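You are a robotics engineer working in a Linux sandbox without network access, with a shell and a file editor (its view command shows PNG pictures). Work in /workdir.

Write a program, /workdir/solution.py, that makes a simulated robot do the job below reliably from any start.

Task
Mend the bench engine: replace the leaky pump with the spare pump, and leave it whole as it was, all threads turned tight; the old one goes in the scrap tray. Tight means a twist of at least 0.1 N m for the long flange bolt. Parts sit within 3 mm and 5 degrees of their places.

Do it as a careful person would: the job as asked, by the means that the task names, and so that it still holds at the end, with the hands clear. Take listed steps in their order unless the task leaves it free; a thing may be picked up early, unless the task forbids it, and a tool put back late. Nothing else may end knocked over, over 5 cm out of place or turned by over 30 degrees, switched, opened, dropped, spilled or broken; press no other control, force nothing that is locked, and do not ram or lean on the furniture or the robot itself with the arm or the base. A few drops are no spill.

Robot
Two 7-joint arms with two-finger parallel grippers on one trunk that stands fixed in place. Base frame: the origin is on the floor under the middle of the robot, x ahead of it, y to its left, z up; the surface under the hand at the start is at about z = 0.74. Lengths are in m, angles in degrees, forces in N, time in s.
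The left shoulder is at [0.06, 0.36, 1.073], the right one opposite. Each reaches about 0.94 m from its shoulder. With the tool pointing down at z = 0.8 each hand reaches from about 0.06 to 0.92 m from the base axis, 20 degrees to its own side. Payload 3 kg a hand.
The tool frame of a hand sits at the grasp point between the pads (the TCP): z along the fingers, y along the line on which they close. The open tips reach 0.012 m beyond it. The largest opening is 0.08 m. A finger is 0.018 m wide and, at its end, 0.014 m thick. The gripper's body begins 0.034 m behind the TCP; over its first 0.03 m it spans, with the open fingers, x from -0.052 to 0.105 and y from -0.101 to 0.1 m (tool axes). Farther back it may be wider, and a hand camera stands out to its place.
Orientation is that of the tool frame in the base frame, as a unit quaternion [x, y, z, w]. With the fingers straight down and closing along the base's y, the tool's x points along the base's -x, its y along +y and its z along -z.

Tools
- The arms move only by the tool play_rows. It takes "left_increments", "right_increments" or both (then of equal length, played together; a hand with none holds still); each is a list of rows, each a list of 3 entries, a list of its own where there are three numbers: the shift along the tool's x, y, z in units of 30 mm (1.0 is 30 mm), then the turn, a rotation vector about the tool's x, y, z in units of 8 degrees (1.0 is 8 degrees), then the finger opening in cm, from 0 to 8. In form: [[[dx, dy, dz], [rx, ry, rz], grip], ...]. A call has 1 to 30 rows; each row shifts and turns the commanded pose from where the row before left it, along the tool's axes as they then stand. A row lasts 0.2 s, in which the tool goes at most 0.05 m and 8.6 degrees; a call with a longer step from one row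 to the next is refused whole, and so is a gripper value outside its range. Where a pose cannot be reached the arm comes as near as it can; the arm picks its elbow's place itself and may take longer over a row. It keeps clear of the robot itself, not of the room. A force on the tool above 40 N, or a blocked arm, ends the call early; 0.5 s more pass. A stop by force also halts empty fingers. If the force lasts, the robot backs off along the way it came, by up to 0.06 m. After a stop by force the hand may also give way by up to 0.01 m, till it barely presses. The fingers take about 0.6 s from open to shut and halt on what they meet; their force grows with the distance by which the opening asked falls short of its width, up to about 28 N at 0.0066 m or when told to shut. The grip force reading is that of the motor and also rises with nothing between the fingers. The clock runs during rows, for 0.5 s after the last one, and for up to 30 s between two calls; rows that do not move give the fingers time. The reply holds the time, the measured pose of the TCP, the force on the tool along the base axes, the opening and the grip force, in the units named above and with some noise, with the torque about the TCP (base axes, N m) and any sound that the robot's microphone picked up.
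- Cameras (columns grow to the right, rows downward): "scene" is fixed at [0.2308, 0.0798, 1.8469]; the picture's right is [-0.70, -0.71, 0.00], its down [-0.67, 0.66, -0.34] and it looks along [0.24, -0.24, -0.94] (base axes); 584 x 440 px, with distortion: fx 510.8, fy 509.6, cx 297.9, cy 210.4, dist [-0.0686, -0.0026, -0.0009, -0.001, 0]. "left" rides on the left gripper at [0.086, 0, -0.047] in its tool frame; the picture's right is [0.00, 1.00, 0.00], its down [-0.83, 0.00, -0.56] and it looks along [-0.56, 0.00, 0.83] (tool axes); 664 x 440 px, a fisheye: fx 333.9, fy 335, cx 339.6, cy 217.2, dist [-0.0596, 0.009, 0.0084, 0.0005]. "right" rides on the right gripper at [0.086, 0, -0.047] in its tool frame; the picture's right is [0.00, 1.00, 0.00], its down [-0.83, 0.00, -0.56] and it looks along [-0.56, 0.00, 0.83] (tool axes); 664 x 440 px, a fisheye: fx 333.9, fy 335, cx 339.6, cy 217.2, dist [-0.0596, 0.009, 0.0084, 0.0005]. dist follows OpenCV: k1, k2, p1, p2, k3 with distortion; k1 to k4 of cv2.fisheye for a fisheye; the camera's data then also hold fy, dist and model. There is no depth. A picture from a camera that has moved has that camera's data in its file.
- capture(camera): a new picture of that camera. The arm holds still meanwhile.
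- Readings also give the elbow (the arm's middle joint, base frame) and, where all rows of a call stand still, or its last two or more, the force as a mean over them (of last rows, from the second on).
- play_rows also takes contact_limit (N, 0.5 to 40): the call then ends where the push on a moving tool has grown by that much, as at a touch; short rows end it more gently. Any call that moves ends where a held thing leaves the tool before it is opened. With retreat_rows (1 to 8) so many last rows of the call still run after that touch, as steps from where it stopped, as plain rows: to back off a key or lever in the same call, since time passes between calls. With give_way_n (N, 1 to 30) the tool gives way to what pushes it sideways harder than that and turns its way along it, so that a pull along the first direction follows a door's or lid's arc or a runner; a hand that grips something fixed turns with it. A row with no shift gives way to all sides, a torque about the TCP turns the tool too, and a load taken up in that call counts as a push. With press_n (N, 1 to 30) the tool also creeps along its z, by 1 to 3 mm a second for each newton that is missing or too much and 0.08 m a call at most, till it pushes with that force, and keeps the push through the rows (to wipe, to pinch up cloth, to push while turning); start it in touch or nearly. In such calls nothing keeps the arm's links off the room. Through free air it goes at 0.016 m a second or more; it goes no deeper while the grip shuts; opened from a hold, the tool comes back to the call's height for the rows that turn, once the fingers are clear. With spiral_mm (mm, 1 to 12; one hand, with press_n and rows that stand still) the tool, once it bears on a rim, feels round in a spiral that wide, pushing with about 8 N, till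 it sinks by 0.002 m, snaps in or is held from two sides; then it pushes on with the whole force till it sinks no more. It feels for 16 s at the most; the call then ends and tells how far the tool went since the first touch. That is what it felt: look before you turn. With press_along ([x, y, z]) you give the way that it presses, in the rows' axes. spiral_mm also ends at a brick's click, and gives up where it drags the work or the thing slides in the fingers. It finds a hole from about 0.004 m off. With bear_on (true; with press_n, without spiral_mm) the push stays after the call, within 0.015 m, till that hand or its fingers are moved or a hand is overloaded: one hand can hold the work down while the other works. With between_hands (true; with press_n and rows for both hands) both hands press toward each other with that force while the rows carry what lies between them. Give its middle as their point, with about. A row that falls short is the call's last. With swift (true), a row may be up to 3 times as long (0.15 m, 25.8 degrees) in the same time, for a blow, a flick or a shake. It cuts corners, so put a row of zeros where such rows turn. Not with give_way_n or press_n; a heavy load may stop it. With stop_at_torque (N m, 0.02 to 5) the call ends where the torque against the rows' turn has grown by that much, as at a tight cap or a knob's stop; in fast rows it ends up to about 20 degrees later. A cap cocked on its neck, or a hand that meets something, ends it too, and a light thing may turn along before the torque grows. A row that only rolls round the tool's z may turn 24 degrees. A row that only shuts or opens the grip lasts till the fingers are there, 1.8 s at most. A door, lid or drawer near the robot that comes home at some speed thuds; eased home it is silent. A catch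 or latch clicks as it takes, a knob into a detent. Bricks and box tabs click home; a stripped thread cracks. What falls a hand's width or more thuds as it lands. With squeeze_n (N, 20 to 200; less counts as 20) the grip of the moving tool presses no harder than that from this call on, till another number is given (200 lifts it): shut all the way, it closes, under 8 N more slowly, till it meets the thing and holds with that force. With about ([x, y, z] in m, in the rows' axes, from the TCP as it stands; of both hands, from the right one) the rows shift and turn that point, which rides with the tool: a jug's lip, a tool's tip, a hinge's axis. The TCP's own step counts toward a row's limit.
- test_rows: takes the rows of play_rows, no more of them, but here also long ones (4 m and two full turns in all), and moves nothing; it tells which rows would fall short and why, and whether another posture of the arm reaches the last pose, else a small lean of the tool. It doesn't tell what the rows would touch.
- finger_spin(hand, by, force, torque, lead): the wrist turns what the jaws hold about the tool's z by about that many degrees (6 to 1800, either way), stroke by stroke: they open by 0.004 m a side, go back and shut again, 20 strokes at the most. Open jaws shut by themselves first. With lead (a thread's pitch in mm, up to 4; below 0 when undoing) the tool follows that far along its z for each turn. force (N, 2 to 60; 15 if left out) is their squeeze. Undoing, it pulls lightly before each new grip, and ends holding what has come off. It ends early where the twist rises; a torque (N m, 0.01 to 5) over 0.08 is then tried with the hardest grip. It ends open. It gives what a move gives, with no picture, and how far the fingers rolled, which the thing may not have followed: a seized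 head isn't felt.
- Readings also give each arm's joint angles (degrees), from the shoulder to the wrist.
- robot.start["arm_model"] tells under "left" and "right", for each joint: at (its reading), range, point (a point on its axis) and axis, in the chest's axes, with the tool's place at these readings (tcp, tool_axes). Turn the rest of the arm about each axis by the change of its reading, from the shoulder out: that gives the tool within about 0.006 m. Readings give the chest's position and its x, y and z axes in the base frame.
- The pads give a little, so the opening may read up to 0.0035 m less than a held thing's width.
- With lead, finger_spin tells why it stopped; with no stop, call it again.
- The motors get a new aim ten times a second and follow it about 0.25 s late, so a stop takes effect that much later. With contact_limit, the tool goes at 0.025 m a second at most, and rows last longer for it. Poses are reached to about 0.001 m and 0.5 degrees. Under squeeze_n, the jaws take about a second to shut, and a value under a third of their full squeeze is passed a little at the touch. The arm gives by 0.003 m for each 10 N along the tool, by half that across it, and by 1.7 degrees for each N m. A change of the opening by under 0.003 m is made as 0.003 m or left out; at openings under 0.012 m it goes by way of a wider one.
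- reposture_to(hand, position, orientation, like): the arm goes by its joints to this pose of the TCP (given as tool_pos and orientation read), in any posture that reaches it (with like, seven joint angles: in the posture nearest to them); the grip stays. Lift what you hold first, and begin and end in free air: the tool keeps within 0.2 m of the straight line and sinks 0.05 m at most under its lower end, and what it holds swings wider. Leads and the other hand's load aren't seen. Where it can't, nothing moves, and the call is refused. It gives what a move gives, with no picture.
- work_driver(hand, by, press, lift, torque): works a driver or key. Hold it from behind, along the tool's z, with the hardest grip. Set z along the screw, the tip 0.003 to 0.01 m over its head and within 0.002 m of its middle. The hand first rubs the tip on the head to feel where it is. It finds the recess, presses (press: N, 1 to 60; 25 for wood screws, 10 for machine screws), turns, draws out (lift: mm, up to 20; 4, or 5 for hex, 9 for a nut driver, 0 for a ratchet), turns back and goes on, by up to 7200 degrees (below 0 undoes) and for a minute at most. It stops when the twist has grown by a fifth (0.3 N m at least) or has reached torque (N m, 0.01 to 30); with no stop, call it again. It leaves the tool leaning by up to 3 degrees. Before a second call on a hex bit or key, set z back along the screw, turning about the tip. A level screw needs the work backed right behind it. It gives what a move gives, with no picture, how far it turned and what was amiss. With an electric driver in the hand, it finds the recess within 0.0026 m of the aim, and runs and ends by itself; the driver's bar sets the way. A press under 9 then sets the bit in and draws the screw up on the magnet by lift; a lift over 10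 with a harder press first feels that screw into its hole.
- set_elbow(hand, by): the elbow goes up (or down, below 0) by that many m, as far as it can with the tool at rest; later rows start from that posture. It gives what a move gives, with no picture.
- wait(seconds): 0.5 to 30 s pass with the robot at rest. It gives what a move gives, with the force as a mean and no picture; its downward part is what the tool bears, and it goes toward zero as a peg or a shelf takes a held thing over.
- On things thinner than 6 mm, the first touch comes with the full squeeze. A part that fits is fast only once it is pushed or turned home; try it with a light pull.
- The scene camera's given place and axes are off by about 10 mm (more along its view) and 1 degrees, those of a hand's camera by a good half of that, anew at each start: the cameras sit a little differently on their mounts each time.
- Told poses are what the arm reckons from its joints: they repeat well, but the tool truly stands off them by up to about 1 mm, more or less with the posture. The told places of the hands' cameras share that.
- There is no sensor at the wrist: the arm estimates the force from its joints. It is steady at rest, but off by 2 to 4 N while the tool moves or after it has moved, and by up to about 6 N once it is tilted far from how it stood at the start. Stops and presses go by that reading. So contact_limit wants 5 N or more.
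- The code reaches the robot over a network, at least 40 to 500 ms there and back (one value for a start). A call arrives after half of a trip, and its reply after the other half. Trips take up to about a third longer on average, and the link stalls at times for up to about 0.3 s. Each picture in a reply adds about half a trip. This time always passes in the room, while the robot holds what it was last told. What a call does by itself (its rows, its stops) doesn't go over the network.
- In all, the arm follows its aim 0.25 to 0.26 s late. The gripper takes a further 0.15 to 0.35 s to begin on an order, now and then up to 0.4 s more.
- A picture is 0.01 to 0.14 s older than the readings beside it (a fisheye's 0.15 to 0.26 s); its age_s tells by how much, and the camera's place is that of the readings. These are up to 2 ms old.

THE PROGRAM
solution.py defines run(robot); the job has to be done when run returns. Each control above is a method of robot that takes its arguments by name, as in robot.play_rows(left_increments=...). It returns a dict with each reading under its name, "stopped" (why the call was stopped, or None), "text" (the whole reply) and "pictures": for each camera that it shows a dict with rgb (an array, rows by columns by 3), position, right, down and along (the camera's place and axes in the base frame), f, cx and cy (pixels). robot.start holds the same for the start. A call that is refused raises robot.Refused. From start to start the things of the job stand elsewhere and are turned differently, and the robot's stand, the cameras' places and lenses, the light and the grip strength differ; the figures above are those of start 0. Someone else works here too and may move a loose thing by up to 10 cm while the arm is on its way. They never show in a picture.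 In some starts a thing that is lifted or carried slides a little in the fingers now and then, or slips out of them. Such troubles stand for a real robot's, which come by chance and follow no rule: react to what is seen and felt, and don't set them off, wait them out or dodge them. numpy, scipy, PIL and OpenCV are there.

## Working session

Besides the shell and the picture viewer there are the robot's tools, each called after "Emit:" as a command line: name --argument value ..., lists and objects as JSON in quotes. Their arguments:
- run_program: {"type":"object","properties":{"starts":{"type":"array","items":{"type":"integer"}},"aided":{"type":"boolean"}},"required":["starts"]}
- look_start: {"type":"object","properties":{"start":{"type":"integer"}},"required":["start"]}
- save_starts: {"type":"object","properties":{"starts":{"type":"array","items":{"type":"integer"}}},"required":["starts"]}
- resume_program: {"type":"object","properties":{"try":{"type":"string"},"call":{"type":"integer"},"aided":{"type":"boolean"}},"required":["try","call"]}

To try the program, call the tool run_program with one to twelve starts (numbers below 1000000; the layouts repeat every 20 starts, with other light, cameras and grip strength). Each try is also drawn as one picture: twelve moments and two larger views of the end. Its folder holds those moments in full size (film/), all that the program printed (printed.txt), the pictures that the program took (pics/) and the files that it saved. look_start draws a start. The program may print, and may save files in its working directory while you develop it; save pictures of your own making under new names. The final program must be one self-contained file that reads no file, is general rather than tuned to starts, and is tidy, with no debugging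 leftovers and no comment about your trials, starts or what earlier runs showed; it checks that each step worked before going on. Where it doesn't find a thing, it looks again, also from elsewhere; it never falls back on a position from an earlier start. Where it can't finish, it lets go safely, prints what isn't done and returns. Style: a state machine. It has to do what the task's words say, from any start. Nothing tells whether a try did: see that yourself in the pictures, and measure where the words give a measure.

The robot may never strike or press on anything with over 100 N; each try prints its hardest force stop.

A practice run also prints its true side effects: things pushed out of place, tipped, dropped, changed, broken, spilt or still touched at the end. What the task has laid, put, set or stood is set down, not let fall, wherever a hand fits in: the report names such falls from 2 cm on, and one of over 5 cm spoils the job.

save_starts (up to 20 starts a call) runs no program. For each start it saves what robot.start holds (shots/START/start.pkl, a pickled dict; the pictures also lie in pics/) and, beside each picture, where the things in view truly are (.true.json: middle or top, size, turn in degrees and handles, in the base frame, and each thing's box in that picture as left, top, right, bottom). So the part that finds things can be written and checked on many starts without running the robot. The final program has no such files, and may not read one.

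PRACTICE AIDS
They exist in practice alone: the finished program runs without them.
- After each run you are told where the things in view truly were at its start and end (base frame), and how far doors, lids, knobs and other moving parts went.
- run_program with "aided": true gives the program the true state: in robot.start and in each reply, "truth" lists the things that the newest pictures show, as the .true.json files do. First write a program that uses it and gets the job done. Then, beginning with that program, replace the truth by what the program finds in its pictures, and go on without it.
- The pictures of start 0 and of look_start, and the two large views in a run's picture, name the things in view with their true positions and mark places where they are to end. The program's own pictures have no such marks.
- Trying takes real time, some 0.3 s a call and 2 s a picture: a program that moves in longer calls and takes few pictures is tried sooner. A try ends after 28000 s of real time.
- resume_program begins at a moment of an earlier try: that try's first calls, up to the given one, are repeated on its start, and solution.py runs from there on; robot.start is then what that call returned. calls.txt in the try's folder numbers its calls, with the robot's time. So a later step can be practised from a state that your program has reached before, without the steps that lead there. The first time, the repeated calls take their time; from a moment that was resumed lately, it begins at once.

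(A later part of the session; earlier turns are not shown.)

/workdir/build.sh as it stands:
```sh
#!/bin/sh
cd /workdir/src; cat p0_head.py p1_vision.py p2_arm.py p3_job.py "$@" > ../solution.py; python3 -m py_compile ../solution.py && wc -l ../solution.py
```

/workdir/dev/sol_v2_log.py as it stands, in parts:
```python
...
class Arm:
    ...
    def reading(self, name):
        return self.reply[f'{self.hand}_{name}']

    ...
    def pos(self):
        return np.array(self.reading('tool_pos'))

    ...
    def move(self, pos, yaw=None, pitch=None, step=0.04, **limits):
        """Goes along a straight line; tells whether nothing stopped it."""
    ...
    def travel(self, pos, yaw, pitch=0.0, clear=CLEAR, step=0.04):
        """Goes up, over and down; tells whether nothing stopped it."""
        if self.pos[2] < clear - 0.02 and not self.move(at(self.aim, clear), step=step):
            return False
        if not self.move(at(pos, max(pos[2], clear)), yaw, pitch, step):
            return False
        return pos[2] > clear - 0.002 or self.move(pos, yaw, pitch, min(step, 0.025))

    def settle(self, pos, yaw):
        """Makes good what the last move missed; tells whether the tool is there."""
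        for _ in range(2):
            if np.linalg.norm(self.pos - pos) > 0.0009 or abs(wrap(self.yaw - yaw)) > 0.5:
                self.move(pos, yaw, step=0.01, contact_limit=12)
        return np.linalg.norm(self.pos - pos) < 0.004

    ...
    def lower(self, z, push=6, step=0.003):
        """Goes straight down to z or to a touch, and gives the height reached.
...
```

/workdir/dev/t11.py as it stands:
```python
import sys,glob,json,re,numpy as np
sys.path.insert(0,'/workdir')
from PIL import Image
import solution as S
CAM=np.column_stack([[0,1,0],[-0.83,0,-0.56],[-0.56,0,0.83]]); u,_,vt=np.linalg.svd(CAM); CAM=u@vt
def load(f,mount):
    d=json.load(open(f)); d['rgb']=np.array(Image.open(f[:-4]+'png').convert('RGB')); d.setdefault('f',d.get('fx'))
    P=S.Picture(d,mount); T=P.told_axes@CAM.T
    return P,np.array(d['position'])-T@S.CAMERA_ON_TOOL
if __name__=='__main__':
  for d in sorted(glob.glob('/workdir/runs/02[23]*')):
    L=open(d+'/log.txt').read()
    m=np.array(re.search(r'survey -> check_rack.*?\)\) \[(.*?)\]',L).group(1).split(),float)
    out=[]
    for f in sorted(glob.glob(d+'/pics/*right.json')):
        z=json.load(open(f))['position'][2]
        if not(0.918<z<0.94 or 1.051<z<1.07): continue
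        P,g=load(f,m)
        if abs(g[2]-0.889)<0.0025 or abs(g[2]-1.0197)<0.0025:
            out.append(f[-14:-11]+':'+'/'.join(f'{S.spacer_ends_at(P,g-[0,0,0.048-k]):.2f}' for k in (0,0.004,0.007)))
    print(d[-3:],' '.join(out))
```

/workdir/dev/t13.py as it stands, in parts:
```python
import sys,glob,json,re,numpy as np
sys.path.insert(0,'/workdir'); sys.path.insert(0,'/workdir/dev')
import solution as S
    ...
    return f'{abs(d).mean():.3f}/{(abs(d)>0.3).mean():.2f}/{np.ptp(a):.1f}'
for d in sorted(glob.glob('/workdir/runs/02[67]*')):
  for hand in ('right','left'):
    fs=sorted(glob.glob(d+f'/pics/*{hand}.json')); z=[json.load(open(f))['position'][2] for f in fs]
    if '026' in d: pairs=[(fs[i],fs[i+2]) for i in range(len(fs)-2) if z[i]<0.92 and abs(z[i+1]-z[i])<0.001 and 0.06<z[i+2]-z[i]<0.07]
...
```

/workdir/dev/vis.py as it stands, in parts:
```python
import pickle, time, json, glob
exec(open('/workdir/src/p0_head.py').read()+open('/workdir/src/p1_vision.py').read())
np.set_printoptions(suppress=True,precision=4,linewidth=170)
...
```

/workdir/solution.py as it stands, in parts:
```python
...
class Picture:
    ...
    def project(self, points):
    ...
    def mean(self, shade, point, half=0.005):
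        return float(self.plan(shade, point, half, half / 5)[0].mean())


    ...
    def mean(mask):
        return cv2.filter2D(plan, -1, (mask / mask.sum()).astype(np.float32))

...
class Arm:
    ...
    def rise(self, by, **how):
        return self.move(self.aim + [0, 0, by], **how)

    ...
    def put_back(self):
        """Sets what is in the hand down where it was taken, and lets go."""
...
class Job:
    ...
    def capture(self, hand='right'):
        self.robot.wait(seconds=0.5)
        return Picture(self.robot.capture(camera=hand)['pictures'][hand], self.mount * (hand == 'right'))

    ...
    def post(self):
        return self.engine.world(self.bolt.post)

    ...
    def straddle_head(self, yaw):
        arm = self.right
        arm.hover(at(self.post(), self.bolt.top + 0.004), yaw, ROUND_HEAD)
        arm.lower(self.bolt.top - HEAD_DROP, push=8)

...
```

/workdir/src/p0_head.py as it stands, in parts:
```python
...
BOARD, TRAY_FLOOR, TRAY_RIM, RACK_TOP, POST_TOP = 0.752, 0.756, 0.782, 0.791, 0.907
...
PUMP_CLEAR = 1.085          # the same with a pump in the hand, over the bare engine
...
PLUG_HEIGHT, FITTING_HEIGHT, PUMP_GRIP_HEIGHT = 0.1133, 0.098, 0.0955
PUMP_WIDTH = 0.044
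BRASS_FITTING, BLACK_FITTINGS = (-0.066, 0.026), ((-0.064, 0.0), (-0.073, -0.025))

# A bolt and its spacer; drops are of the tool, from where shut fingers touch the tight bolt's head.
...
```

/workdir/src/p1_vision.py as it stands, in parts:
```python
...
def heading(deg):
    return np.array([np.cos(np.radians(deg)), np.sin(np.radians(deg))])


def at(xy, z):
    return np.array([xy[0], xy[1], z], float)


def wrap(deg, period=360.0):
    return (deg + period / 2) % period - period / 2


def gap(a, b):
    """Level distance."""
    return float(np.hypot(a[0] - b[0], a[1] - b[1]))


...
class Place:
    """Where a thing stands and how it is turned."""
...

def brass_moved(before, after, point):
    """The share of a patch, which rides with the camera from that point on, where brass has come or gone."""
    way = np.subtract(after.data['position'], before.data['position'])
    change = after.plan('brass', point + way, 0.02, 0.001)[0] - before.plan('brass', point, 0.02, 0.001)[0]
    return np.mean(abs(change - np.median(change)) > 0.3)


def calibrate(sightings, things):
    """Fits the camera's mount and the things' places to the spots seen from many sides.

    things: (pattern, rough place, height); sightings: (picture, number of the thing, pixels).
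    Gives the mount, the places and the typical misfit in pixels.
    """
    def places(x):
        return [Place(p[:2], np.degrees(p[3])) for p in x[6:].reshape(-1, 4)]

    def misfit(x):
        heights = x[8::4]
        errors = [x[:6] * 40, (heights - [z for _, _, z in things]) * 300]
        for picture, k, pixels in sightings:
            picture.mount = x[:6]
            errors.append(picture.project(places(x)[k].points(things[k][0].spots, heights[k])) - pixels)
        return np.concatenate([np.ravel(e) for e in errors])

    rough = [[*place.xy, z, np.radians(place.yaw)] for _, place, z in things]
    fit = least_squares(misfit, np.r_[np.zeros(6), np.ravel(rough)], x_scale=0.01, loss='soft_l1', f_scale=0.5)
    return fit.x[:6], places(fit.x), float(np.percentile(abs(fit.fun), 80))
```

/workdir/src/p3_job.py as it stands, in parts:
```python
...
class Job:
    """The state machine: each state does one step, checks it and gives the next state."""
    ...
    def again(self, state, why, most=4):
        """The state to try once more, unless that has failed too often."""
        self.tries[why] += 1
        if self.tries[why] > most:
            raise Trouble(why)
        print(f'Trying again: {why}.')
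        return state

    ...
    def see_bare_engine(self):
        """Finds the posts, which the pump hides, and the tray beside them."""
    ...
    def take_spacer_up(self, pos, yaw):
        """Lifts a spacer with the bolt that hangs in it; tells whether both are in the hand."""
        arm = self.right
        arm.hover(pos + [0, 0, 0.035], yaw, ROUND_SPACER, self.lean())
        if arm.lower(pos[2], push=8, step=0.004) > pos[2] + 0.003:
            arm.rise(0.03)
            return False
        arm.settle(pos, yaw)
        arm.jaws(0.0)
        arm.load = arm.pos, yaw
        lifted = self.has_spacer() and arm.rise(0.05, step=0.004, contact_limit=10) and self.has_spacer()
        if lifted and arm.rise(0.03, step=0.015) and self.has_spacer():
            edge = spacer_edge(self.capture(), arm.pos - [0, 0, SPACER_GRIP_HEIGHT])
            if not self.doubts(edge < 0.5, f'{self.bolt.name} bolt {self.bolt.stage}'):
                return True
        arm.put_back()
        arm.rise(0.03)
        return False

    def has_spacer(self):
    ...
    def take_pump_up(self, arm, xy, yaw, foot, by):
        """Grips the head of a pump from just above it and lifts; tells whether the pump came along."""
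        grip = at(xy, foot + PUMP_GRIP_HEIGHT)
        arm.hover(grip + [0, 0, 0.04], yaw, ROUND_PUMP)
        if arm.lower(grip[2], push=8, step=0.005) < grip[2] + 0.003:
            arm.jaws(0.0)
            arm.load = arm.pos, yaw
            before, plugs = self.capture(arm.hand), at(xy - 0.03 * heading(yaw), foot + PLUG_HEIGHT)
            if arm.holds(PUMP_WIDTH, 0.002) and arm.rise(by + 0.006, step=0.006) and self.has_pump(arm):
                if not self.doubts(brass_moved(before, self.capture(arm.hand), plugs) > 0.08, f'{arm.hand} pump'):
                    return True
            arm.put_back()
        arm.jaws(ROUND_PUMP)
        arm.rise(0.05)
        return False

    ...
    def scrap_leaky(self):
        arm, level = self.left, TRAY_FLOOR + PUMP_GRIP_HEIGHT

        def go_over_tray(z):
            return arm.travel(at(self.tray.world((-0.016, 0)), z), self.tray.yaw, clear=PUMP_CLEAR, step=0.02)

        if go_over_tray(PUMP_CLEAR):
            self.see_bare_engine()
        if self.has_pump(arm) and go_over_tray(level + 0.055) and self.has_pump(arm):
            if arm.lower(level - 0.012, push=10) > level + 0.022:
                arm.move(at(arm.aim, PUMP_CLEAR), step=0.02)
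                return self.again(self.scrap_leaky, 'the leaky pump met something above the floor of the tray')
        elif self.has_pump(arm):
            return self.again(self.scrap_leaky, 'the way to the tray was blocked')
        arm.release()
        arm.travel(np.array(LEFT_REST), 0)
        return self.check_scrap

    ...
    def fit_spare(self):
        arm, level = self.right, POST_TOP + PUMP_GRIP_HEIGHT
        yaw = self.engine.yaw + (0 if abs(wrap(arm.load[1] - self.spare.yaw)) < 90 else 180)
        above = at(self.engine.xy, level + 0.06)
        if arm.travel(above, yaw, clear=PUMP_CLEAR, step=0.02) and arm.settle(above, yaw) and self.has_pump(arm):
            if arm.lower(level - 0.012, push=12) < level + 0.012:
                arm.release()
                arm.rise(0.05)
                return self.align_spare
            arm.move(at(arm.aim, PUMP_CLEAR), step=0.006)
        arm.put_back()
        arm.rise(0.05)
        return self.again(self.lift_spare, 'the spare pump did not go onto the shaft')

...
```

View /tmp/m.png

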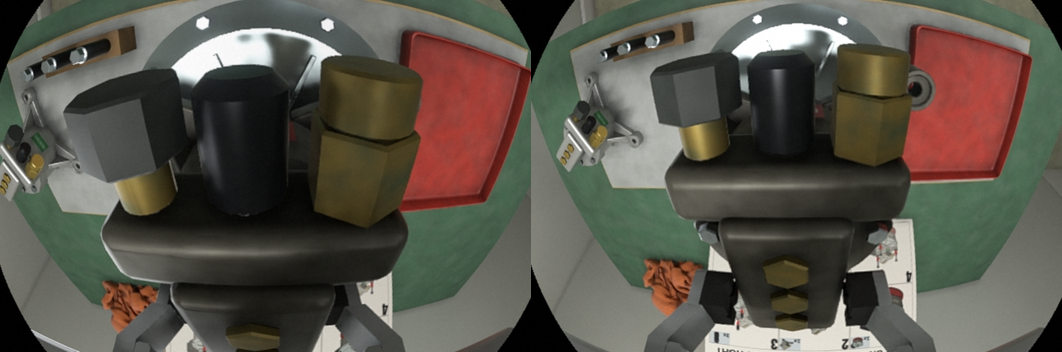

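```bash
cd /workdir; cat > dev/t14.py <<'E'
import sys,glob,json,re,numpy as np,cv2
sys.path.insert(0,'/workdir'); sys.path.insert(0,'/workdir/dev')
import solution as S
from t11 import load, CAM
def pt(pg,fw):
    p,g=pg; t=np.array(p.data['position'])-g; t[2]=0; return g+fw*t/np.linalg.norm(t)+[0,0,S.PLUG_HEIGHT-S.PUMP_GRIP_HEIGHT]
same,diff=[],[]
for d in sorted(glob.glob('/workdir/runs/02[67]*')+glob.glob('/workdir/runs/030*')):
  for hand in ('right','left'):
    fs=sorted(glob.glob(d+f'/pics/*{hand}.json'),key=lambda f:int(f.split('/')[-1].split('_')[0])); z=[json.load(open(f))['position'][2] for f in fs]
    if '026' in d: pairs=[(fs[i],fs[i+2]) for i in range(len(fs)-2) if z[i]<0.92 and abs(z[i+1]-z[i])<0.001 and 0.06<z[i+2]-z[i]<0.07]
    else: pairs=[(fs[i],fs[i+1]) for i in range(len(fs)-1) if abs(z[i]-(0.8945 if hand=='right' else 1.0495))<0.003 and 0.01<z[i+1]-z[i]<0.09]
    P=[(load(a,np.zeros(6)),load(b,np.zeros(6))) for a,b in pairs]
    if '026' in d and P: same.append((d[-11:],*P[0])); diff+=[(d[-11:]+f'/{k}',P[0][0],b) for k,(a,b) in enumerate(P[1:])]
    else:
        for k,p in enumerate(P): (diff if (d[-10:],hand,k)==('030_start3','left',1) else same).append((d[-11:]+hand,*p))
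print(len(same),len(diff))
def plan(fw,half,thr):
    def f(a,b):
        way=np.subtract(b[0].data['position'],a[0].data['position']); p=pt(a,fw)
        c=b[0].plan('brass',p+way,half,0.001)[0]-a[0].plan('brass',p,half,0.001)[0]
        return np.mean(abs(c-np.median(c))>thr)
    return f
def img(fw,up,w,thr,blur):
    def f(a,b):
        col,row=a[0].project(pt(a,fw)).astype(int); k=a[0].data['f']
        c=cv2.GaussianBlur(b[0].shades['brass']-a[0].shades['brass'],(0,0),blur)[int(row-up*k):int(row+0.12*k),int(col-w*k):int(col+w*k)]
        return np.mean(abs(c-np.median(c))>thr) if thr else np.percentile(abs(c-np.median(c)),95)
    return f
V={f'plan{a}':plan(*a) for a in ((0.03,0.02,0.3),(0.03,0.02,0.2),(0.03,0.015,0.25),(0.035,0.02,0.25))}
V.update({f'img{a}':img(*a) for a in ((0.028,0.3,0.1,0.25,2),(0.028,0.3,0.1,0.25,5),(0.028,0.2,0.1,0.25,5),(0.028,0.2,0.07,0.25,5),(0.028,0.2,0.07,0.2,7),(0.028,0.2,0.07,0,7),(0.028,0.3,0.07,0,7),(0.028,0.2,0.07,0,10))})
for n,f in V.items():
    s=sorted((round(float(f(a,b)),3),t) for t,a,b in same); d=sorted((round(float(f(a,b)),3),t) for t,a,b in diff)
    print(n,'same max',s[-2:],'diff min',d[:2],'real',[x for x,t in d if '030' in t])
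E
python3 dev/t14.py
```

```text
47 19
plan(0.03, 0.02, 0.3) same max [(0.018, '/026_start1'), (0.02, '/030_start1left')] diff min [(0.117, '/026_start6/0'), (0.12, '/026_start7/0')] real [0.151]
plan(0.03, 0.02, 0.2) same max [(0.028, '/030_start1left'), (0.032, '/030_start6left')] diff min [(0.141, '/026_start7/0'), (0.149, '/026_start6/0')] real [0.186]
plan(0.03, 0.015, 0.25) same max [(0.036, '/030_start1left'), (0.039, '/030_start1left')] diff min [(0.11, '/026_start6/0'), (0.186, '/030_start3left')] real [0.186]
plan(0.035, 0.02, 0.25) same max [(0.021, '/030_start1left'), (0.022, '/030_start1left')] diff min [(0.107, '/026_start6/0'), (0.115, '/026_start7/0')] real [0.124]
img(0.028, 0.3, 0.1, 0.25, 2) same max [(0.02, '/030_start6left'), (0.023, '/030_start1left')] diff min [(0.122, '026_start15/0'), (0.196, '/026_start7/0')] real [0.346]
img(0.028, 0.3, 0.1, 0.25, 5) same max [(0.0, '030_start15right'), (0.0, '030_start15right')] diff min [(0.107, '026_start15/0'), (0.178, '/026_start7/0')] real [0.315]
img(0.028, 0.2, 0.1, 0.25, 5) same max [(0.0, '030_start15right'), (0.0, '030_start15right')] diff min [(0.138, '026_start15/0'), (0.232, '/026_start7/0')] real [0.274]
img(0.028, 0.2, 0.07, 0.25, 5) same max [(0.0, '030_start15right'), (0.0, '030_start15right')] diff min [(0.115, '026_start15/0'), (0.226, '/030_start3left')] real [0.226]
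img(0.028, 0.2, 0.07, 0.2, 7) same max [(0.0, '030_start15right'), (0.0, '030_start15right')] diff min [(0.133, '026_start15/0'), (0.241, '/026_start1/2')] real [0.276]
img(0.028, 0.2, 0.07, 0, 7) same max [(0.098, '/026_start1'), (0.103, '/030_start1left')] diff min [(0.279, '026_start15/0'), (0.424, '/026_start1/0')] real [0.491]
img(0.028, 0.3, 0.07, 0, 7) same max [(0.095, '/030_start1left'), (0.097, '/026_start1')] diff min [(0.293, '026_start15/0'), (0.353, '/026_start1/1')] real [0.367]
img(0.028, 0.2, 0.07, 0, 10) same max [(0.072, '/030_start1left'), (0.074, '/026_start1')] diff min [(0.2, '026_start15/0'), (0.36, '/026_start1/0')] real [0.407]
```

```bash
cd /workdir; python3 - <<'E'
def sub(path, a, b):
    s=open(path).read(); assert s.count(a)==1,(path,a,s.count(a)); open(path,'w').write(s.replace(a,b))
V,J,H='src/p1_vision.py','src/p3_job.py','src/p0_head.py'
s=open(V).read(); i=s.index('def brass_moved'); j=s.index('def calibrate')
s=s[:i]+'''def brass_moved(before, after, point):
    """The share of a strip of the first picture, from that point up, where brass has come or gone in the second."""
    (column, row), span = before.project(point), before.data['f'] / 10
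    change = cv2.GaussianBlur(after.shades['brass'] - before.shades['brass'], (0, 0), 5)
    change = change[int(row - 3 * span):int(row + span), int(column - span):int(column + span)]
    return np.mean(abs(change - np.median(change)) > 0.25)


'''+s[j:]
open(V,'w').write(s)
sub(J,"at(xy - 0.03 * heading(yaw), foot + PLUG_HEIGHT)","at(xy - 0.028 * heading(yaw), foot + PLUG_HEIGHT)")
sub(J,"plugs) > 0.08","plugs) > 0.05")
sub(J,'''            if arm.lower(level - 0.012, push=10) > level + 0.022:
                arm.move(at(arm.aim, PUMP_CLEAR), step=0.02)
                return self.again(self.scrap_leaky, 'the leaky pump met something above the floor of the tray')
''','''            tray = self.tray
            if arm.lower(level - 0.012, push=10) > level + 0.01:
                self.see_bare_engine()      # either the pump has slid in the fingers or it stands on the rim
            if gap(tray.xy, self.tray.xy) > 0.02:
                arm.move(at(arm.aim, PUMP_CLEAR), step=0.02)
                return self.again(self.scrap_leaky, 'the tray has moved')
''')
E
cat > src/dev_e22.py <<'E'


def run(robot):
    np.set_printoptions(suppress=True, precision=4, linewidth=200)
    J = Job(robot); R = J.right
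    J.engine = Place(np.array([0.514, 0.14]), 0); R.grip = 0.0
    print(R.pos, R.yaw, R.width)
    yaw = 180 if abs(wrap(R.yaw - 126)) < 30 else 0
    level = POST_TOP + PUMP_GRIP_HEIGHT
    for off in ((0.003, 0), (0, 0.003), (0, -0.005), (0.008, 0), (0, 0.012), (0, 0)):
        above = at(J.engine.xy + off, level + 0.06)
        R.travel(above, yaw, clear=PUMP_CLEAR, step=0.02); R.settle(above, yaw)
        print(off, round(R.lower(level - 0.012, push=12) - level, 4), R.pos[:2] - J.engine.xy, R.reading('force'))
        R.move(at(R.aim, PUMP_CLEAR), step=0.006)
E
./build.sh dev_e22.py; grep -B3 -A2 "^lift_spare -> fit" runs/030_start1/log.txt | cut -c1-150; awk '$2>860 && $2<1000' runs/030_start1/calls.txt | grep -n capture | tail -8
```

```text
954 ../solution.py
  [922] r n1  p[ 0.5887 -0.2163  0.8482] e[ 0.   0.  35.3] F[0.4, -0.1, -0.3] w0.0439 g21.5  
  [926] r n12  p[ 0.5889 -0.2175  0.9135] e[ 0.   0.  35.2] F[-0.6, -0.2, -19.2] w0.0439 g22.4  
V brass_moved 0.00
lift_spare -> fit_spare
     T spare pump [0.601, -0.208, 0.874] -55.0 0
fit_spare left t=926 real=973
51:451 927.6 s capture
59:459 945.6 s capture
63:463 949.0 s capture
72:472 965.5 s capture
77:477 975.7 s capture
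85:485 986.7 s capture
86:486 987.0 s capture
94:494 999.9 s capture
```

```bash
cd /workdir; sed -i 's/    yaw = 180 if abs(wrap(R.yaw - 126)) < 30 else 0/    yaw = 0/' src/dev_e22.py; ./build.sh dev_e22.py; sed -n '445,453p' runs/030_start1/calls.txt
```

```text
954 ../solution.py
445 922.0 s play_rows
446 923.1 s wait
447 923.2 s capture
448 926.3 s play_rows
449 927.4 s wait
450 927.4 s capture
451 927.6 s capture
452 930.2 s play_rows
453 934.8 s play_rows
```

Emit:
resume_program --try "030_start1" --call 450 --aided true

```text
start 1: the program ran to its end; ended at 999 s after 36 calls; force stops 0; side effects: swap pump is still touched; picture: runs/031_start1/film.png
truly, at the start (base frame, m): spare pump middle [0.601, -0.208, 0.808], turned -54.0 degrees; spacer middle [0.464, 0.215, 0.945], turned -90.0 degrees; spacer middle [0.464, 0.065, 0.945], turned -90.0 degrees; spacer middle [0.614, 0.14, 0.945], turned -90.0 degrees; long flange bolt middle [0.464, 0.215, 0.939], turned -90.0 degrees; long flange bolt middle [0.464, 0.065, 0.939], turned -90.0 degrees; long flange bolt middle [0.614, 0.14, 0.939], turned -90.0 degrees; leaky pump middle [0.53, 0.14, 0.963], turned -90.0 degrees; swap scrap top [0.555, 0.425, 0.756], turned -90.0 degrees; bench engine middle [0.56, 0.14, 0.846], turned -90.0 degrees; scrap tray middle [0.555, 0.425, 0.767], turned -90.0 degrees
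truly, at the end (base frame, m): spare pump middle [0.53, 0.14, 1.041], turned -90.0 degrees; spacer middle [0.43, -0.121, 0.814], turned -90.0 degrees; spacer middle [0.43, -0.03, 0.814], turned -90.0 degrees; spacer middle [0.43, -0.075, 0.814], turned -180.0 degrees; long flange bolt middle [0.43, -0.121, 0.808], turned 57.0 degrees; long flange bolt middle [0.43, -0.03, 0.808], turned 121.0 degrees; long flange bolt middle [0.43, -0.075, 0.808], turned -60.0 degrees; leaky pump middle [0.554, 0.419, 0.812], turned -90.0 degrees; swap scrap top [0.555, 0.425, 0.756], turned -90.0 degrees; bench engine middle [0.56, 0.14, 0.846], turned -90.0 degrees; engine board middle [0.555, 0.14, 0.766], turned -90.0 degrees; scrap tray middle [0.555, 0.425, 0.767], turned -90.0 degrees; pump change leaflet middle [0.872, 0.196, 0.873], turned -101.0 degrees
[ 0.5888 -0.2173  0.9136] 35.27543110602852 0.0439
(0.003, 0) 0.0018 [0.0013 0.0002] [-4.1, -2.9, -15.8]
(0, 0.003) 0.0028 [0.0008 0.001 ] [1.4, -3.6, -14.8]
(0, -0.005) 0.0371 [-0.0003 -0.0044] [-0.5, -0.2, -14.7]
(0.008, 0) 0.0371 [ 0.0081 -0.0003] [-0.2, -0.2, -15.2]
(0, 0.012) 0.0369 [-0.0003  0.0123] [0.8, -0.4, -14.4]
(0, 0) 0.0035 [0.0006 0.    ] [-0.1, -1.4, -12.5]
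```

```bash
cd /workdir; python3 - <<'E'
def sub(path, a, b):
    s=open(path).read(); assert s.count(a)==1,(path,a,s.count(a)); open(path,'w').write(s.replace(a,b))
V,J,H='src/p1_vision.py','src/p3_job.py','src/p0_head.py'
sub(H,"PUMP_WIDTH = 0.044\n","PUMP_WIDTH = 0.044\nON_SHAFT = 0.028            # a pump that touches down higher than this over its seat has missed the shaft\n")
sub(J,'''                    return True
            arm.put_back()
''','''                    return True
                if arm.lower(grip[2], push=10) > grip[2] + ON_SHAFT:
                    return arm.rise(0.03, step=0.006)
            arm.put_back()
''')
sub(J,"above = at(self.engine.xy, level + 0.06)","above = at(self.engine.xy, level + 0.068)")
sub(J,"push=12) < level + 0.012:","push=12) < level + ON_SHAFT:")
E
./build.sh; cp -r src dev/src_v3; sed -n '/def take_pump_up/,/def has_pump/p' solution.py
```

```text
943 ../solution.py
    def take_pump_up(self, arm, xy, yaw, foot, by):
        """Grips the head of a pump from just above it and lifts; tells whether the pump came along."""
        grip = at(xy, foot + PUMP_GRIP_HEIGHT)
        arm.hover(grip + [0, 0, 0.04], yaw, ROUND_PUMP)
        if arm.lower(grip[2], push=8, step=0.005) < grip[2] + 0.003:
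            arm.jaws(0.0)
            arm.load = arm.pos, yaw
            before, plugs = self.capture(arm.hand), at(xy - 0.028 * heading(yaw), foot + PLUG_HEIGHT)
            if arm.holds(PUMP_WIDTH, 0.002) and arm.rise(by + 0.006, step=0.006) and self.has_pump(arm):
                if not self.doubts(brass_moved(before, self.capture(arm.hand), plugs) > 0.05, f'{arm.hand} pump'):
                    return True
                if arm.lower(grip[2], push=10) > grip[2] + ON_SHAFT:
                    return arm.rise(0.03, step=0.006)
            arm.put_back()
        arm.jaws(ROUND_PUMP)
        arm.rise(0.05)
        return False

    def has_pump(self, arm):
```

Emit:
run_program --starts '[1000,1001,1002,1003,1004,1005,1006,1007,1008,1009,1010,1011]'

```text
start 1000: the program ran to its end; ended at 1249 s after 558 calls; force stops 0; side effects: none; picture: runs/032_start1000/film.png
truly, at the start (base frame, m): spare pump middle [0.585, -0.456, 0.808], turned 171.0 degrees; spacer middle [0.514, -0.035, 0.945], turned -90.0 degrees; spacer middle [0.514, -0.185, 0.945], turned -90.0 degrees; spacer middle [0.664, -0.11, 0.945], turned -90.0 degrees; long flange bolt middle [0.514, -0.035, 0.939], turned -90.0 degrees; long flange bolt middle [0.514, -0.185, 0.939], turned -90.0 degrees; long flange bolt middle [0.664, -0.11, 0.939], turned -90.0 degrees; leaky pump middle [0.58, -0.11, 0.963], turned -90.0 degrees; swap scrap top [0.605, 0.175, 0.756], turned -90.0 degrees; bench engine middle [0.61, -0.11, 0.846], turned -90.0 degrees; scrap tray middle [0.605, 0.175, 0.767], turned -90.0 degrees
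truly, at the end (base frame, m): spare pump middle [0.58, -0.11, 0.963], turned -90.0 degrees; spacer middle [0.514, -0.034, 0.945], turned -91.0 degrees; spacer middle [0.514, -0.186, 0.945], turned -90.0 degrees; spacer middle [0.664, -0.111, 0.945], turned -91.0 degrees; long flange bolt middle [0.514, -0.035, 0.939], turned 7.0 degrees; long flange bolt middle [0.514, -0.185, 0.939], turned 11.0 degrees; long flange bolt middle [0.664, -0.11, 0.939], turned 34.0 degrees; leaky pump middle [0.604, 0.164, 0.812], turned -90.0 degrees; bench engine middle [0.61, -0.11, 0.846], turned -90.0 degrees
Trying again: the right bolt did not come out with its spacer.
Done: the spare pump is on, its bolts are tight and the leaky pump is in the scrap tray.

start 1001: the program ran to its end; ended at 1274 s after 548 calls; force stops 0; side effects: none; picture: runs/032_start1001/film.png
truly, at the start (base frame, m): spare pump middle [0.601, -0.208, 0.808], turned -54.0 degrees; spacer middle [0.464, 0.215, 0.945], turned -90.0 degrees; spacer middle [0.464, 0.065, 0.945], turned -90.0 degrees; spacer middle [0.614, 0.14, 0.945], turned -90.0 degrees; long flange bolt middle [0.464, 0.215, 0.939], turned -90.0 degrees; long flange bolt middle [0.464, 0.065, 0.939], turned -90.0 degrees; long flange bolt middle [0.614, 0.14, 0.939], turned -90.0 degrees; leaky pump middle [0.53, 0.14, 0.963], turned -90.0 degrees; swap scrap top [0.555, 0.425, 0.756], turned -90.0 degrees; scrap tray middle [0.555, 0.425, 0.767], turned -90.0 degrees; bench engine middle [0.56, 0.14, 0.846], turned -90.0 degrees
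truly, at the end (base frame, m): spare pump middle [0.53, 0.141, 0.963], turned -90.0 degrees; spacer middle [0.464, 0.215, 0.945], turned -90.0 degrees; spacer middle [0.464, 0.065, 0.945], turned -90.0 degrees; spacer middle [0.614, 0.14, 0.945], turned -90.0 degrees; long flange bolt middle [0.464, 0.215, 0.939], turned 68.0 degrees; long flange bolt middle [0.464, 0.065, 0.939], turned 76.0 degrees; long flange bolt middle [0.614, 0.14, 0.939], turned 21.0 degrees; leaky pump middle [0.554, 0.419, 0.812], turned -90.0 degrees; bench engine middle [0.56, 0.14, 0.846], turned -90.0 degrees
Trying again: the spare pump does not sit square on the engine.
Done: the spare pump is on, its bolts are tight and the leaky pump is in the scrap tray.

start 1002: the program ran to its end; ended at 1212 s after 543 calls; force stops 0; side effects: none; picture: runs/032_start1002/film.png
truly, at the start (base frame, m): spare pump middle [0.513, -0.338, 0.808], turned 148.0 degrees; spacer middle [0.464, 0.115, 0.945], turned -90.0 degrees; spacer middle [0.464, -0.035, 0.945], turned -90.0 degrees; spacer middle [0.614, 0.04, 0.945], turned -90.0 degrees; long flange bolt middle [0.464, 0.115, 0.939], turned -90.0 degrees; long flange bolt middle [0.464, -0.035, 0.939], turned -90.0 degrees; long flange bolt middle [0.614, 0.04, 0.939], turned -90.0 degrees; leaky pump middle [0.53, 0.04, 0.963], turned -90.0 degrees; swap scrap top [0.555, 0.325, 0.756], turned -90.0 degrees; bench engine middle [0.56, 0.04, 0.846], turned -90.0 degrees
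truly, at the end (base frame, m): spare pump middle [0.53, 0.04, 0.963], turned -90.0 degrees; spacer middle [0.464, 0.115, 0.945], turned -91.0 degrees; spacer middle [0.464, -0.035, 0.945], turned -90.0 degrees; spacer middle [0.614, 0.04, 0.945], turned -90.0 degrees; long flange bolt middle [0.464, 0.115, 0.939], turned 71.0 degrees; long flange bolt middle [0.464, -0.035, 0.939], turned 48.0 degrees; long flange bolt middle [0.614, 0.04, 0.939], turned 42.0 degrees; leaky pump middle [0.554, 0.32, 0.812], turned -90.0 degrees; bench engine middle [0.56, 0.04, 0.846], turned -90.0 degrees
Done: the spare pump is on, its bolts are tight and the leaky pump is in the scrap tray.

start 1003: the program ran to its end; ended at 1268 s after 523 calls; force stops 0; side effects: none; picture: runs/032_start1003/film.png
truly, at the start (base frame, m): spare pump middle [0.613, -0.451, 0.808], turned -150.0 degrees; spacer middle [0.514, 0.015, 0.945], turned -90.0 degrees; spacer middle [0.514, -0.135, 0.945], turned -90.0 degrees; spacer middle [0.664, -0.06, 0.945], turned -90.0 degrees; long flange bolt middle [0.514, 0.015, 0.939], turned -90.0 degrees; long flange bolt middle [0.514, -0.135, 0.939], turned -90.0 degrees; long flange bolt middle [0.664, -0.06, 0.939], turned -90.0 degrees; leaky pump middle [0.58, -0.06, 0.963], turned -90.0 degrees; swap scrap top [0.605, 0.225, 0.756], turned -90.0 degrees; bench engine middle [0.61, -0.06, 0.846], turned -90.0 degrees
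truly, at the end (base frame, m): spare pump middle [0.58, -0.06, 0.963], turned -90.0 degrees; spacer middle [0.514, 0.016, 0.945], turned -90.0 degrees; spacer middle [0.513, -0.135, 0.945], turned -90.0 degrees; spacer middle [0.664, -0.061, 0.945], turned -90.0 degrees; long flange bolt middle [0.514, 0.015, 0.939], turned 69.0 degrees; long flange bolt middle [0.514, -0.135, 0.939], turned 68.0 degrees; long flange bolt middle [0.664, -0.06, 0.939], turned 27.0 degrees; leaky pump middle [0.602, 0.219, 0.812], turned -90.0 degrees; swap scrap top [0.605, 0.225, 0.756], turned -90.0 degrees; bench engine middle [0.61, -0.06, 0.846], turned -90.0 degrees
Done: the spare pump is on, its bolts are tight and the leaky pump is in the scrap tray.

start 1004: the program ran to its end; ended at 1224 s after 550 calls; force stops 0; side effects: none; picture: runs/032_start1004/film.png
truly, at the start (base frame, m): spare pump middle [0.479, -0.327, 0.808], turned 136.0 degrees; spacer middle [0.464, 0.065, 0.945], turned -90.0 degrees; spacer middle [0.464, -0.085, 0.945], turned -90.0 degrees; spacer middle [0.614, -0.01, 0.945], turned -90.0 degrees; long flange bolt middle [0.464, 0.065, 0.939], turned -90.0 degrees; long flange bolt middle [0.464, -0.085, 0.939], turned -90.0 degrees; long flange bolt middle [0.614, -0.01, 0.939], turned -90.0 degrees; leaky pump middle [0.53, -0.01, 0.963], turned -90.0 degrees; swap scrap top [0.555, 0.275, 0.756], turned -90.0 degrees; scrap tray middle [0.555, 0.275, 0.767], turned -90.0 degrees; bench engine middle [0.56, -0.01, 0.846], turned -90.0 degrees
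truly, at the end (base frame, m): spare pump middle [0.529, -0.01, 0.963], turned -90.0 degrees; spacer middle [0.464, 0.064, 0.945], turned -91.0 degrees; spacer middle [0.464, -0.085, 0.945], turned -90.0 degrees; spacer middle [0.614, -0.011, 0.945], turned -90.0 degrees; long flange bolt middle [0.464, 0.065, 0.939], turned 68.0 degrees; long flange bolt middle [0.464, -0.085, 0.939], turned 76.0 degrees; long flange bolt middle [0.614, -0.01, 0.939], turned 45.0 degrees; leaky pump middle [0.555, 0.269, 0.812], turned -90.0 degrees; swap scrap top [0.555, 0.275, 0.756], turned -90.0 degrees; bench engine middle [0.56, -0.01, 0.846], turned -90.0 degrees
Done: the spare pump is on, its bolts are tight and the leaky pump is in the scrap tray.

start 1005: the program ran to its end; ended at 1201 s after 517 calls; force stops 0; side effects: none; picture: runs/032_start1005/film.png
truly, at the start (base frame, m): spare pump middle [0.537, -0.47, 0.808], turned -6.0 degrees; spacer middle [0.464, -0.085, 0.945], turned -90.0 degrees; spacer middle [0.464, -0.235, 0.945], turned -90.0 degrees; spacer middle [0.614, -0.16, 0.945], turned -90.0 degrees; long flange bolt middle [0.464, -0.085, 0.939], turned -90.0 degrees; long flange bolt middle [0.464, -0.235, 0.939], turned -90.0 degrees; long flange bolt middle [0.614, -0.16, 0.939], turned -90.0 degrees; leaky pump middle [0.53, -0.16, 0.963], turned -90.0 degrees; swap scrap top [0.555, 0.125, 0.756], turned -90.0 degrees; bench engine middle [0.56, -0.16, 0.846], turned -90.0 degrees
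truly, at the end (base frame, m): spare pump middle [0.53, -0.16, 0.963], turned -90.0 degrees; spacer middle [0.464, -0.085, 0.945], turned -91.0 degrees; spacer middle [0.463, -0.236, 0.945], turned -91.0 degrees; spacer middle [0.613, -0.16, 0.945], turned -90.0 degrees; long flange bolt middle [0.464, -0.085, 0.939], turned 39.0 degrees; long flange bolt middle [0.464, -0.235, 0.939], turned 41.0 degrees; long flange bolt middle [0.614, -0.16, 0.939], turned 34.0 degrees; leaky pump middle [0.554, 0.119, 0.812], turned -90.0 degrees; swap scrap top [0.555, 0.125, 0.756], turned -90.0 degrees; bench engine middle [0.56, -0.16, 0.846], turned -90.0 degrees
Done: the spare pump is on, its bolts are tight and the leaky pump is in the scrap tray.

start 1006: the program ran to its end; ended at 1329 s after 528 calls; force stops 0; side effects: none; picture: runs/032_start1006/film.png
truly, at the start (base frame, m): spare pump middle [0.612, -0.512, 0.808], turned -170.0 degrees; spacer middle [0.514, -0.035, 0.945], turned -90.0 degrees; spacer middle [0.514, -0.185, 0.945], turned -90.0 degrees; spacer middle [0.664, -0.11, 0.945], turned -90.0 degrees; long flange bolt middle [0.514, -0.035, 0.939], turned -90.0 degrees; long flange bolt middle [0.514, -0.185, 0.939], turned -90.0 degrees; long flange bolt middle [0.664, -0.11, 0.939], turned -90.0 degrees; leaky pump middle [0.58, -0.11, 0.963], turned -90.0 degrees; swap scrap top [0.605, 0.175, 0.756], turned -90.0 degrees; bench engine middle [0.61, -0.11, 0.846], turned -90.0 degrees
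truly, at the end (base frame, m): spare pump middle [0.58, -0.11, 0.963], turned -90.0 degrees; spacer middle [0.514, -0.034, 0.945], turned -91.0 degrees; spacer middle [0.513, -0.184, 0.945], turned -90.0 degrees; spacer middle [0.664, -0.11, 0.945], turned -90.0 degrees; long flange bolt middle [0.514, -0.035, 0.939], turned 65.0 degrees; long flange bolt middle [0.514, -0.185, 0.939], turned 57.0 degrees; long flange bolt middle [0.664, -0.11, 0.939], turned 28.0 degrees; leaky pump middle [0.605, 0.17, 0.812], turned -90.0 degrees; swap scrap top [0.605, 0.175, 0.756], turned -90.0 degrees; bench engine middle [0.61, -0.11, 0.846], turned -90.0 degrees
Trying again: the right bolt did not come out of the rack.
Done: the spare pump is on, its bolts are tight and the leaky pump is in the scrap tray.

start 1007: the program ran to its end; ended at 1257 s after 554 calls; force stops 0; side effects: none; picture: runs/032_start1007/film.png
truly, at the start (base frame, m): spare pump middle [0.629, -0.504, 0.808], turned 55.0 degrees; spacer middle [0.564, -0.085, 0.945], turned -90.0 degrees; spacer middle [0.564, -0.235, 0.945], turned -90.0 degrees; spacer middle [0.714, -0.16, 0.945], turned -90.0 degrees; long flange bolt middle [0.564, -0.085, 0.939], turned -90.0 degrees; long flange bolt middle [0.564, -0.235, 0.939], turned -90.0 degrees; long flange bolt middle [0.714, -0.16, 0.939], turned -90.0 degrees; leaky pump middle [0.63, -0.16, 0.963], turned -90.0 degrees; swap scrap top [0.655, 0.125, 0.756], turned -90.0 degrees; bench engine middle [0.66, -0.16, 0.846], turned -90.0 degrees; scrap tray middle [0.655, 0.125, 0.767], turned -90.0 degrees
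truly, at the end (base frame, m): spare pump middle [0.629, -0.16, 0.963], turned -90.0 degrees; spacer middle [0.563, -0.084, 0.945], turned -90.0 degrees; spacer middle [0.564, -0.234, 0.945], turned -91.0 degrees; spacer middle [0.713, -0.16, 0.945], turned -90.0 degrees; long flange bolt middle [0.564, -0.085, 0.939], turned -89.0 degrees; long flange bolt middle [0.564, -0.235, 0.939], turned 48.0 degrees; long flange bolt middle [0.714, -0.16, 0.939], turned 38.0 degrees; leaky pump middle [0.654, 0.118, 0.812], turned -90.0 degrees; swap scrap top [0.655, 0.125, 0.756], turned -90.0 degrees; bench engine middle [0.66, -0.16, 0.846], turned -90.0 degrees
Trying again: the left bolt did not come out with its spacer.
Done: the spare pump is on, its bolts are tight and the leaky pump is in the scrap tray.

start 1008: the program ran to its end; ended at 1291 s after 525 calls; force stops 0; side effects: none; picture: runs/032_start1008/film.png
truly, at the start (base frame, m): spare pump middle [0.523, -0.454, 0.808], turned 123.0 degrees; spacer middle [0.464, -0.035, 0.945], turned -90.0 degrees; spacer middle [0.464, -0.185, 0.945], turned -90.0 degrees; spacer middle [0.614, -0.11, 0.945], turned -90.0 degrees; long flange bolt middle [0.464, -0.035, 0.939], turned -90.0 degrees; long flange bolt middle [0.464, -0.185, 0.939], turned -90.0 degrees; long flange bolt middle [0.614, -0.11, 0.939], turned -90.0 degrees; leaky pump middle [0.53, -0.11, 0.963], turned -90.0 degrees; swap scrap top [0.555, 0.175, 0.756], turned -90.0 degrees; bench engine middle [0.56, -0.11, 0.846], turned -90.0 degrees
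truly, at the end (base frame, m): spare pump middle [0.53, -0.11, 0.963], turned -90.0 degrees; spacer middle [0.464, -0.034, 0.945], turned -90.0 degrees; spacer middle [0.464, -0.185, 0.945], turned -90.0 degrees; spacer middle [0.614, -0.11, 0.945], turned -91.0 degrees; long flange bolt middle [0.464, -0.035, 0.939], turned 11.0 degrees; long flange bolt middle [0.464, -0.185, 0.939], turned 45.0 degrees; long flange bolt middle [0.614, -0.11, 0.939], turned 39.0 degrees; leaky pump middle [0.554, 0.17, 0.812], turned -90.0 degrees; bench engine middle [0.56, -0.11, 0.846], turned -90.0 degrees
Done: the spare pump is on, its bolts are tight and the leaky pump is in the scrap tray.

start 1009: the program ran to its end; ended at 1270 s after 533 calls; force stops 0; side effects: none; picture: runs/032_start1009/film.png
truly, at the start (base frame, m): spare pump middle [0.545, -0.259, 0.808], turned 165.0 degrees; spacer middle [0.414, 0.165, 0.945], turned -90.0 degrees; spacer middle [0.414, 0.015, 0.945], turned -90.0 degrees; spacer middle [0.564, 0.09, 0.945], turned -90.0 degrees; long flange bolt middle [0.414, 0.165, 0.939], turned -90.0 degrees; long flange bolt middle [0.414, 0.015, 0.939], turned -90.0 degrees; long flange bolt middle [0.564, 0.09, 0.939], turned -90.0 degrees; leaky pump middle [0.48, 0.09, 0.963], turned -90.0 degrees; swap scrap top [0.505, 0.375, 0.756], turned -90.0 degrees; bench engine middle [0.51, 0.09, 0.846], turned -90.0 degrees
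truly, at the end (base frame, m): spare pump middle [0.479, 0.09, 0.963], turned -90.0 degrees; spacer middle [0.413, 0.166, 0.945], turned -91.0 degrees; spacer middle [0.413, 0.016, 0.945], turned -90.0 degrees; spacer middle [0.564, 0.09, 0.945], turned -91.0 degrees; long flange bolt middle [0.414, 0.166, 0.939], turned 62.0 degrees; long flange bolt middle [0.413, 0.016, 0.939], turned 45.0 degrees; long flange bolt middle [0.563, 0.09, 0.939], turned 28.0 degrees; leaky pump middle [0.503, 0.37, 0.812], turned -90.0 degrees; swap scrap top [0.505, 0.375, 0.756], turned -90.0 degrees; bench engine middle [0.509, 0.09, 0.846], turned -90.0 degrees
Done: the spare pump is on, its bolts are tight and the leaky pump is in the scrap tray.

start 1010: the program ran to its end; ended at 1196 s after 514 calls; force stops 0; side effects: none; picture: runs/032_start1010/film.png
truly, at the start (base frame, m): spare pump middle [0.527, -0.366, 0.808], turned 103.0 degrees; spacer middle [0.464, 0.015, 0.945], turned -90.0 degrees; spacer middle [0.464, -0.135, 0.945], turned -90.0 degrees; spacer middle [0.614, -0.06, 0.945], turned -90.0 degrees; long flange bolt middle [0.464, 0.015, 0.939], turned -90.0 degrees; long flange bolt middle [0.464, -0.135, 0.939], turned -90.0 degrees; long flange bolt middle [0.614, -0.06, 0.939], turned -90.0 degrees; leaky pump middle [0.53, -0.06, 0.963], turned -90.0 degrees; swap scrap top [0.555, 0.225, 0.756], turned -90.0 degrees; bench engine middle [0.56, -0.06, 0.846], turned -90.0 degrees
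truly, at the end (base frame, m): spare pump middle [0.53, -0.06, 0.963], turned -90.0 degrees; spacer middle [0.464, 0.015, 0.945], turned -90.0 degrees; spacer middle [0.463, -0.135, 0.945], turned -90.0 degrees; spacer middle [0.614, -0.061, 0.945], turned -90.0 degrees; long flange bolt middle [0.464, 0.015, 0.939], turned 8.0 degrees; long flange bolt middle [0.464, -0.135, 0.939], turned 70.0 degrees; long flange bolt middle [0.614, -0.06, 0.939], turned 33.0 degrees; leaky pump middle [0.554, 0.219, 0.812], turned -90.0 degrees; swap scrap top [0.555, 0.225, 0.756], turned -90.0 degrees; bench engine middle [0.56, -0.06, 0.846], turned -90.0 degrees
Done: the spare pump is on, its bolts are tight and the leaky pump is in the scrap tray.

start 1011: the program ran to its end; ended at 1397 s after 537 calls; force stops 0; side effects: none; picture: runs/032_start1011/film.png
truly, at the start (base frame, m): spare pump middle [0.515, -0.292, 0.808], turned -143.0 degrees; spacer middle [0.414, 0.065, 0.945], turned -90.0 degrees; spacer middle [0.414, -0.085, 0.945], turned -90.0 degrees; spacer middle [0.564, -0.01, 0.945], turned -90.0 degrees; long flange bolt middle [0.414, 0.065, 0.939], turned -90.0 degrees; long flange bolt middle [0.414, -0.085, 0.939], turned -90.0 degrees; long flange bolt middle [0.564, -0.01, 0.939], turned -90.0 degrees; leaky pump middle [0.48, -0.01, 0.963], turned -90.0 degrees; swap scrap top [0.505, 0.275, 0.756], turned -90.0 degrees; scrap tray middle [0.505, 0.275, 0.767], turned -90.0 degrees; bench engine middle [0.51, -0.01, 0.846], turned -90.0 degrees
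truly, at the end (base frame, m): spare pump middle [0.48, -0.01, 0.963], turned -90.0 degrees; spacer middle [0.414, 0.066, 0.945], turned -91.0 degrees; spacer middle [0.414, -0.084, 0.945], turned -90.0 degrees; spacer middle [0.564, -0.01, 0.945], turned -91.0 degrees; long flange bolt middle [0.414, 0.065, 0.939], turned 64.0 degrees; long flange bolt middle [0.414, -0.085, 0.939], turned 61.0 degrees; long flange bolt middle [0.564, -0.01, 0.939], turned 39.0 degrees; leaky pump middle [0.505, 0.271, 0.812], turned -90.0 degrees; swap scrap top [0.505, 0.275, 0.756], turned -90.0 degrees; bench engine middle [0.51, -0.01, 0.846], turned -90.0 degrees
Done: the spare pump is on, its bolts are tight and the leaky pump is in the scrap tray.
```

View /workdir/runs/032_start1007/film.png

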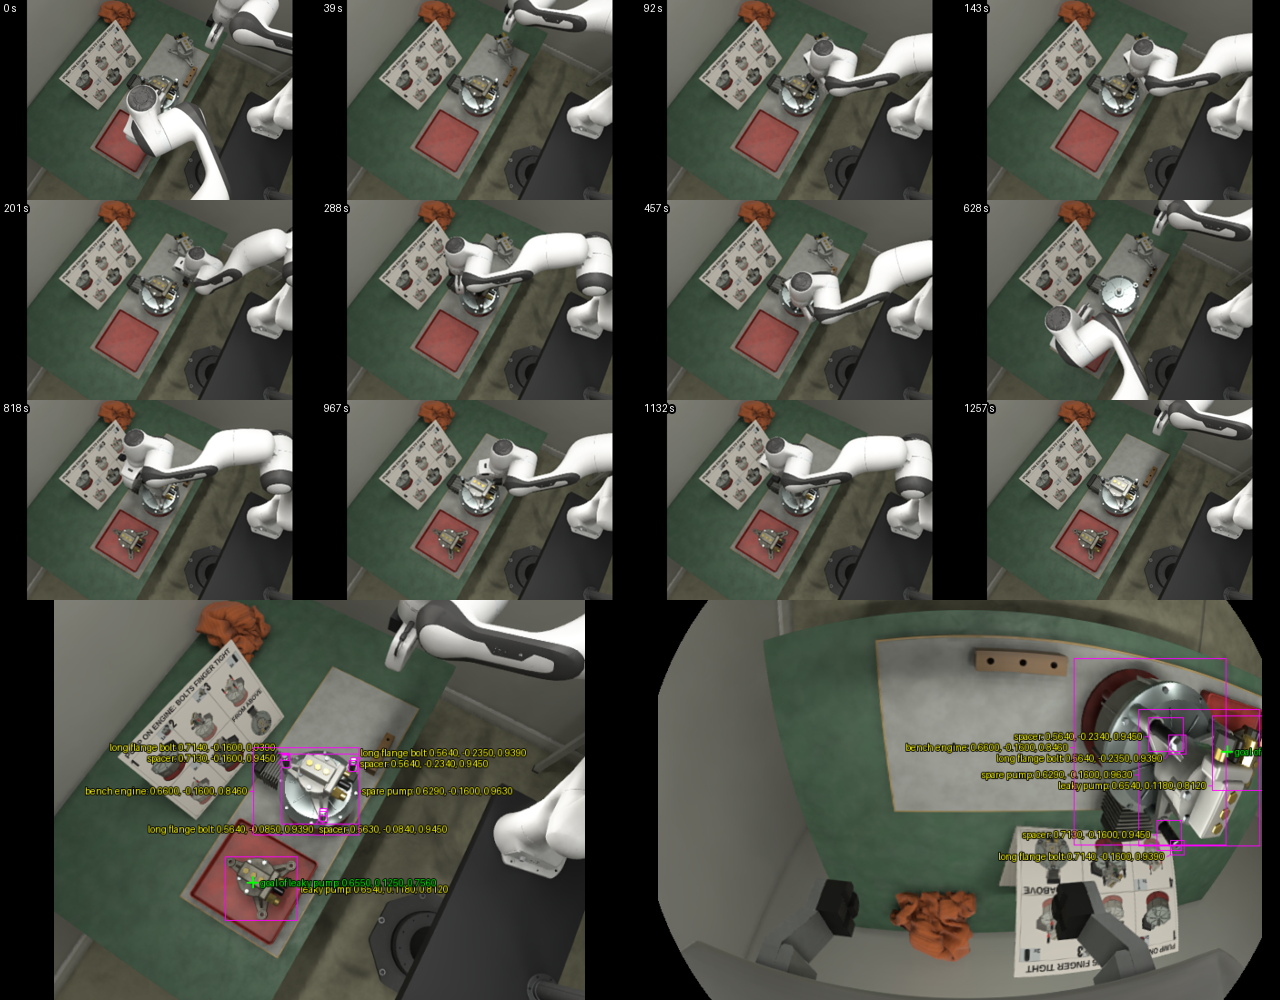

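```bash
cd /workdir; ls runs/032_start1007 runs/032_start1007/film; tail -3 runs/032_start1001/calls.txt; for s in 1000 1001 1002 1003 1004 1005 1006 1007 1008 1009 1010 1011; do tail -1 runs/032_start$s/calls.txt; done
```

```text
runs/032_start1007:
calls.txt
film
film.png
pics
printed.txt
solution.py

runs/032_start1007/film:
00_0s.png
01_39s.png
02_92s.png
03_143s.png
04_201s.png
05_288s.png
06_457s.png
07_628s.png
08_818s.png
09_967s.png
10_1132s.png
11_1257s.png
546 1269.0 s play_rows
547 1272.2 s play_rows
548 1273.7 s play_rows
558 1249.0 s play_rows
548 1273.7 s play_rows
543 1211.9 s play_rows
523 1268.1 s play_rows
550 1223.9 s play_rows
517 1201.4 s play_rows
528 1328.8 s play_rows
554 1257.1 s play_rows
525 1291.3 s play_rows
533 1270.3 s play_rows
514 1196.1 s play_rows
537 1396.5 s play_rows
```

```bash
cd /workdir; md5sum solution.py; cp solution.py dev/sol_v3_clean.py; cat > src/dev_e23.py <<'E'


def run(robot):
    np.set_printoptions(suppress=True, precision=4, linewidth=200)
    J = Job(robot); R = J.right
    J.engine = Place(np.array([0.514, 0.14]), 0)
    def truth():
        tr = robot.capture(camera='right').get('truth') or []
        return [(o['centre'][2], o['yaw']) for o in tr if o['name'] == 'long flange bolt' and gap(o['centre'], J.post()) < 0.02]
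    for b in J.bolts:
        J.bolt = b; b.tight = b.top = 0.9908
        J.straddle_head(105); t0 = truth()
        r = robot.finger_spin(hand='right', by=30, force=20, torque=0.12)
        R.reply = r; R.aim, R.aim_axes = R.pos, R.axes; R.grip = 100 * R.width
        print(b.name, t0, truth(), [l for l in r['text'].split('\n') if not l.startswith(('left_', 'right_', 'time_s', 'chest', 'truth'))], R.yaw)
        R.rise(0.03)
E
./build.sh dev_e23.py
```

```text
92b5a29596af677659578e819521885b  solution.py
959 ../solution.py
```

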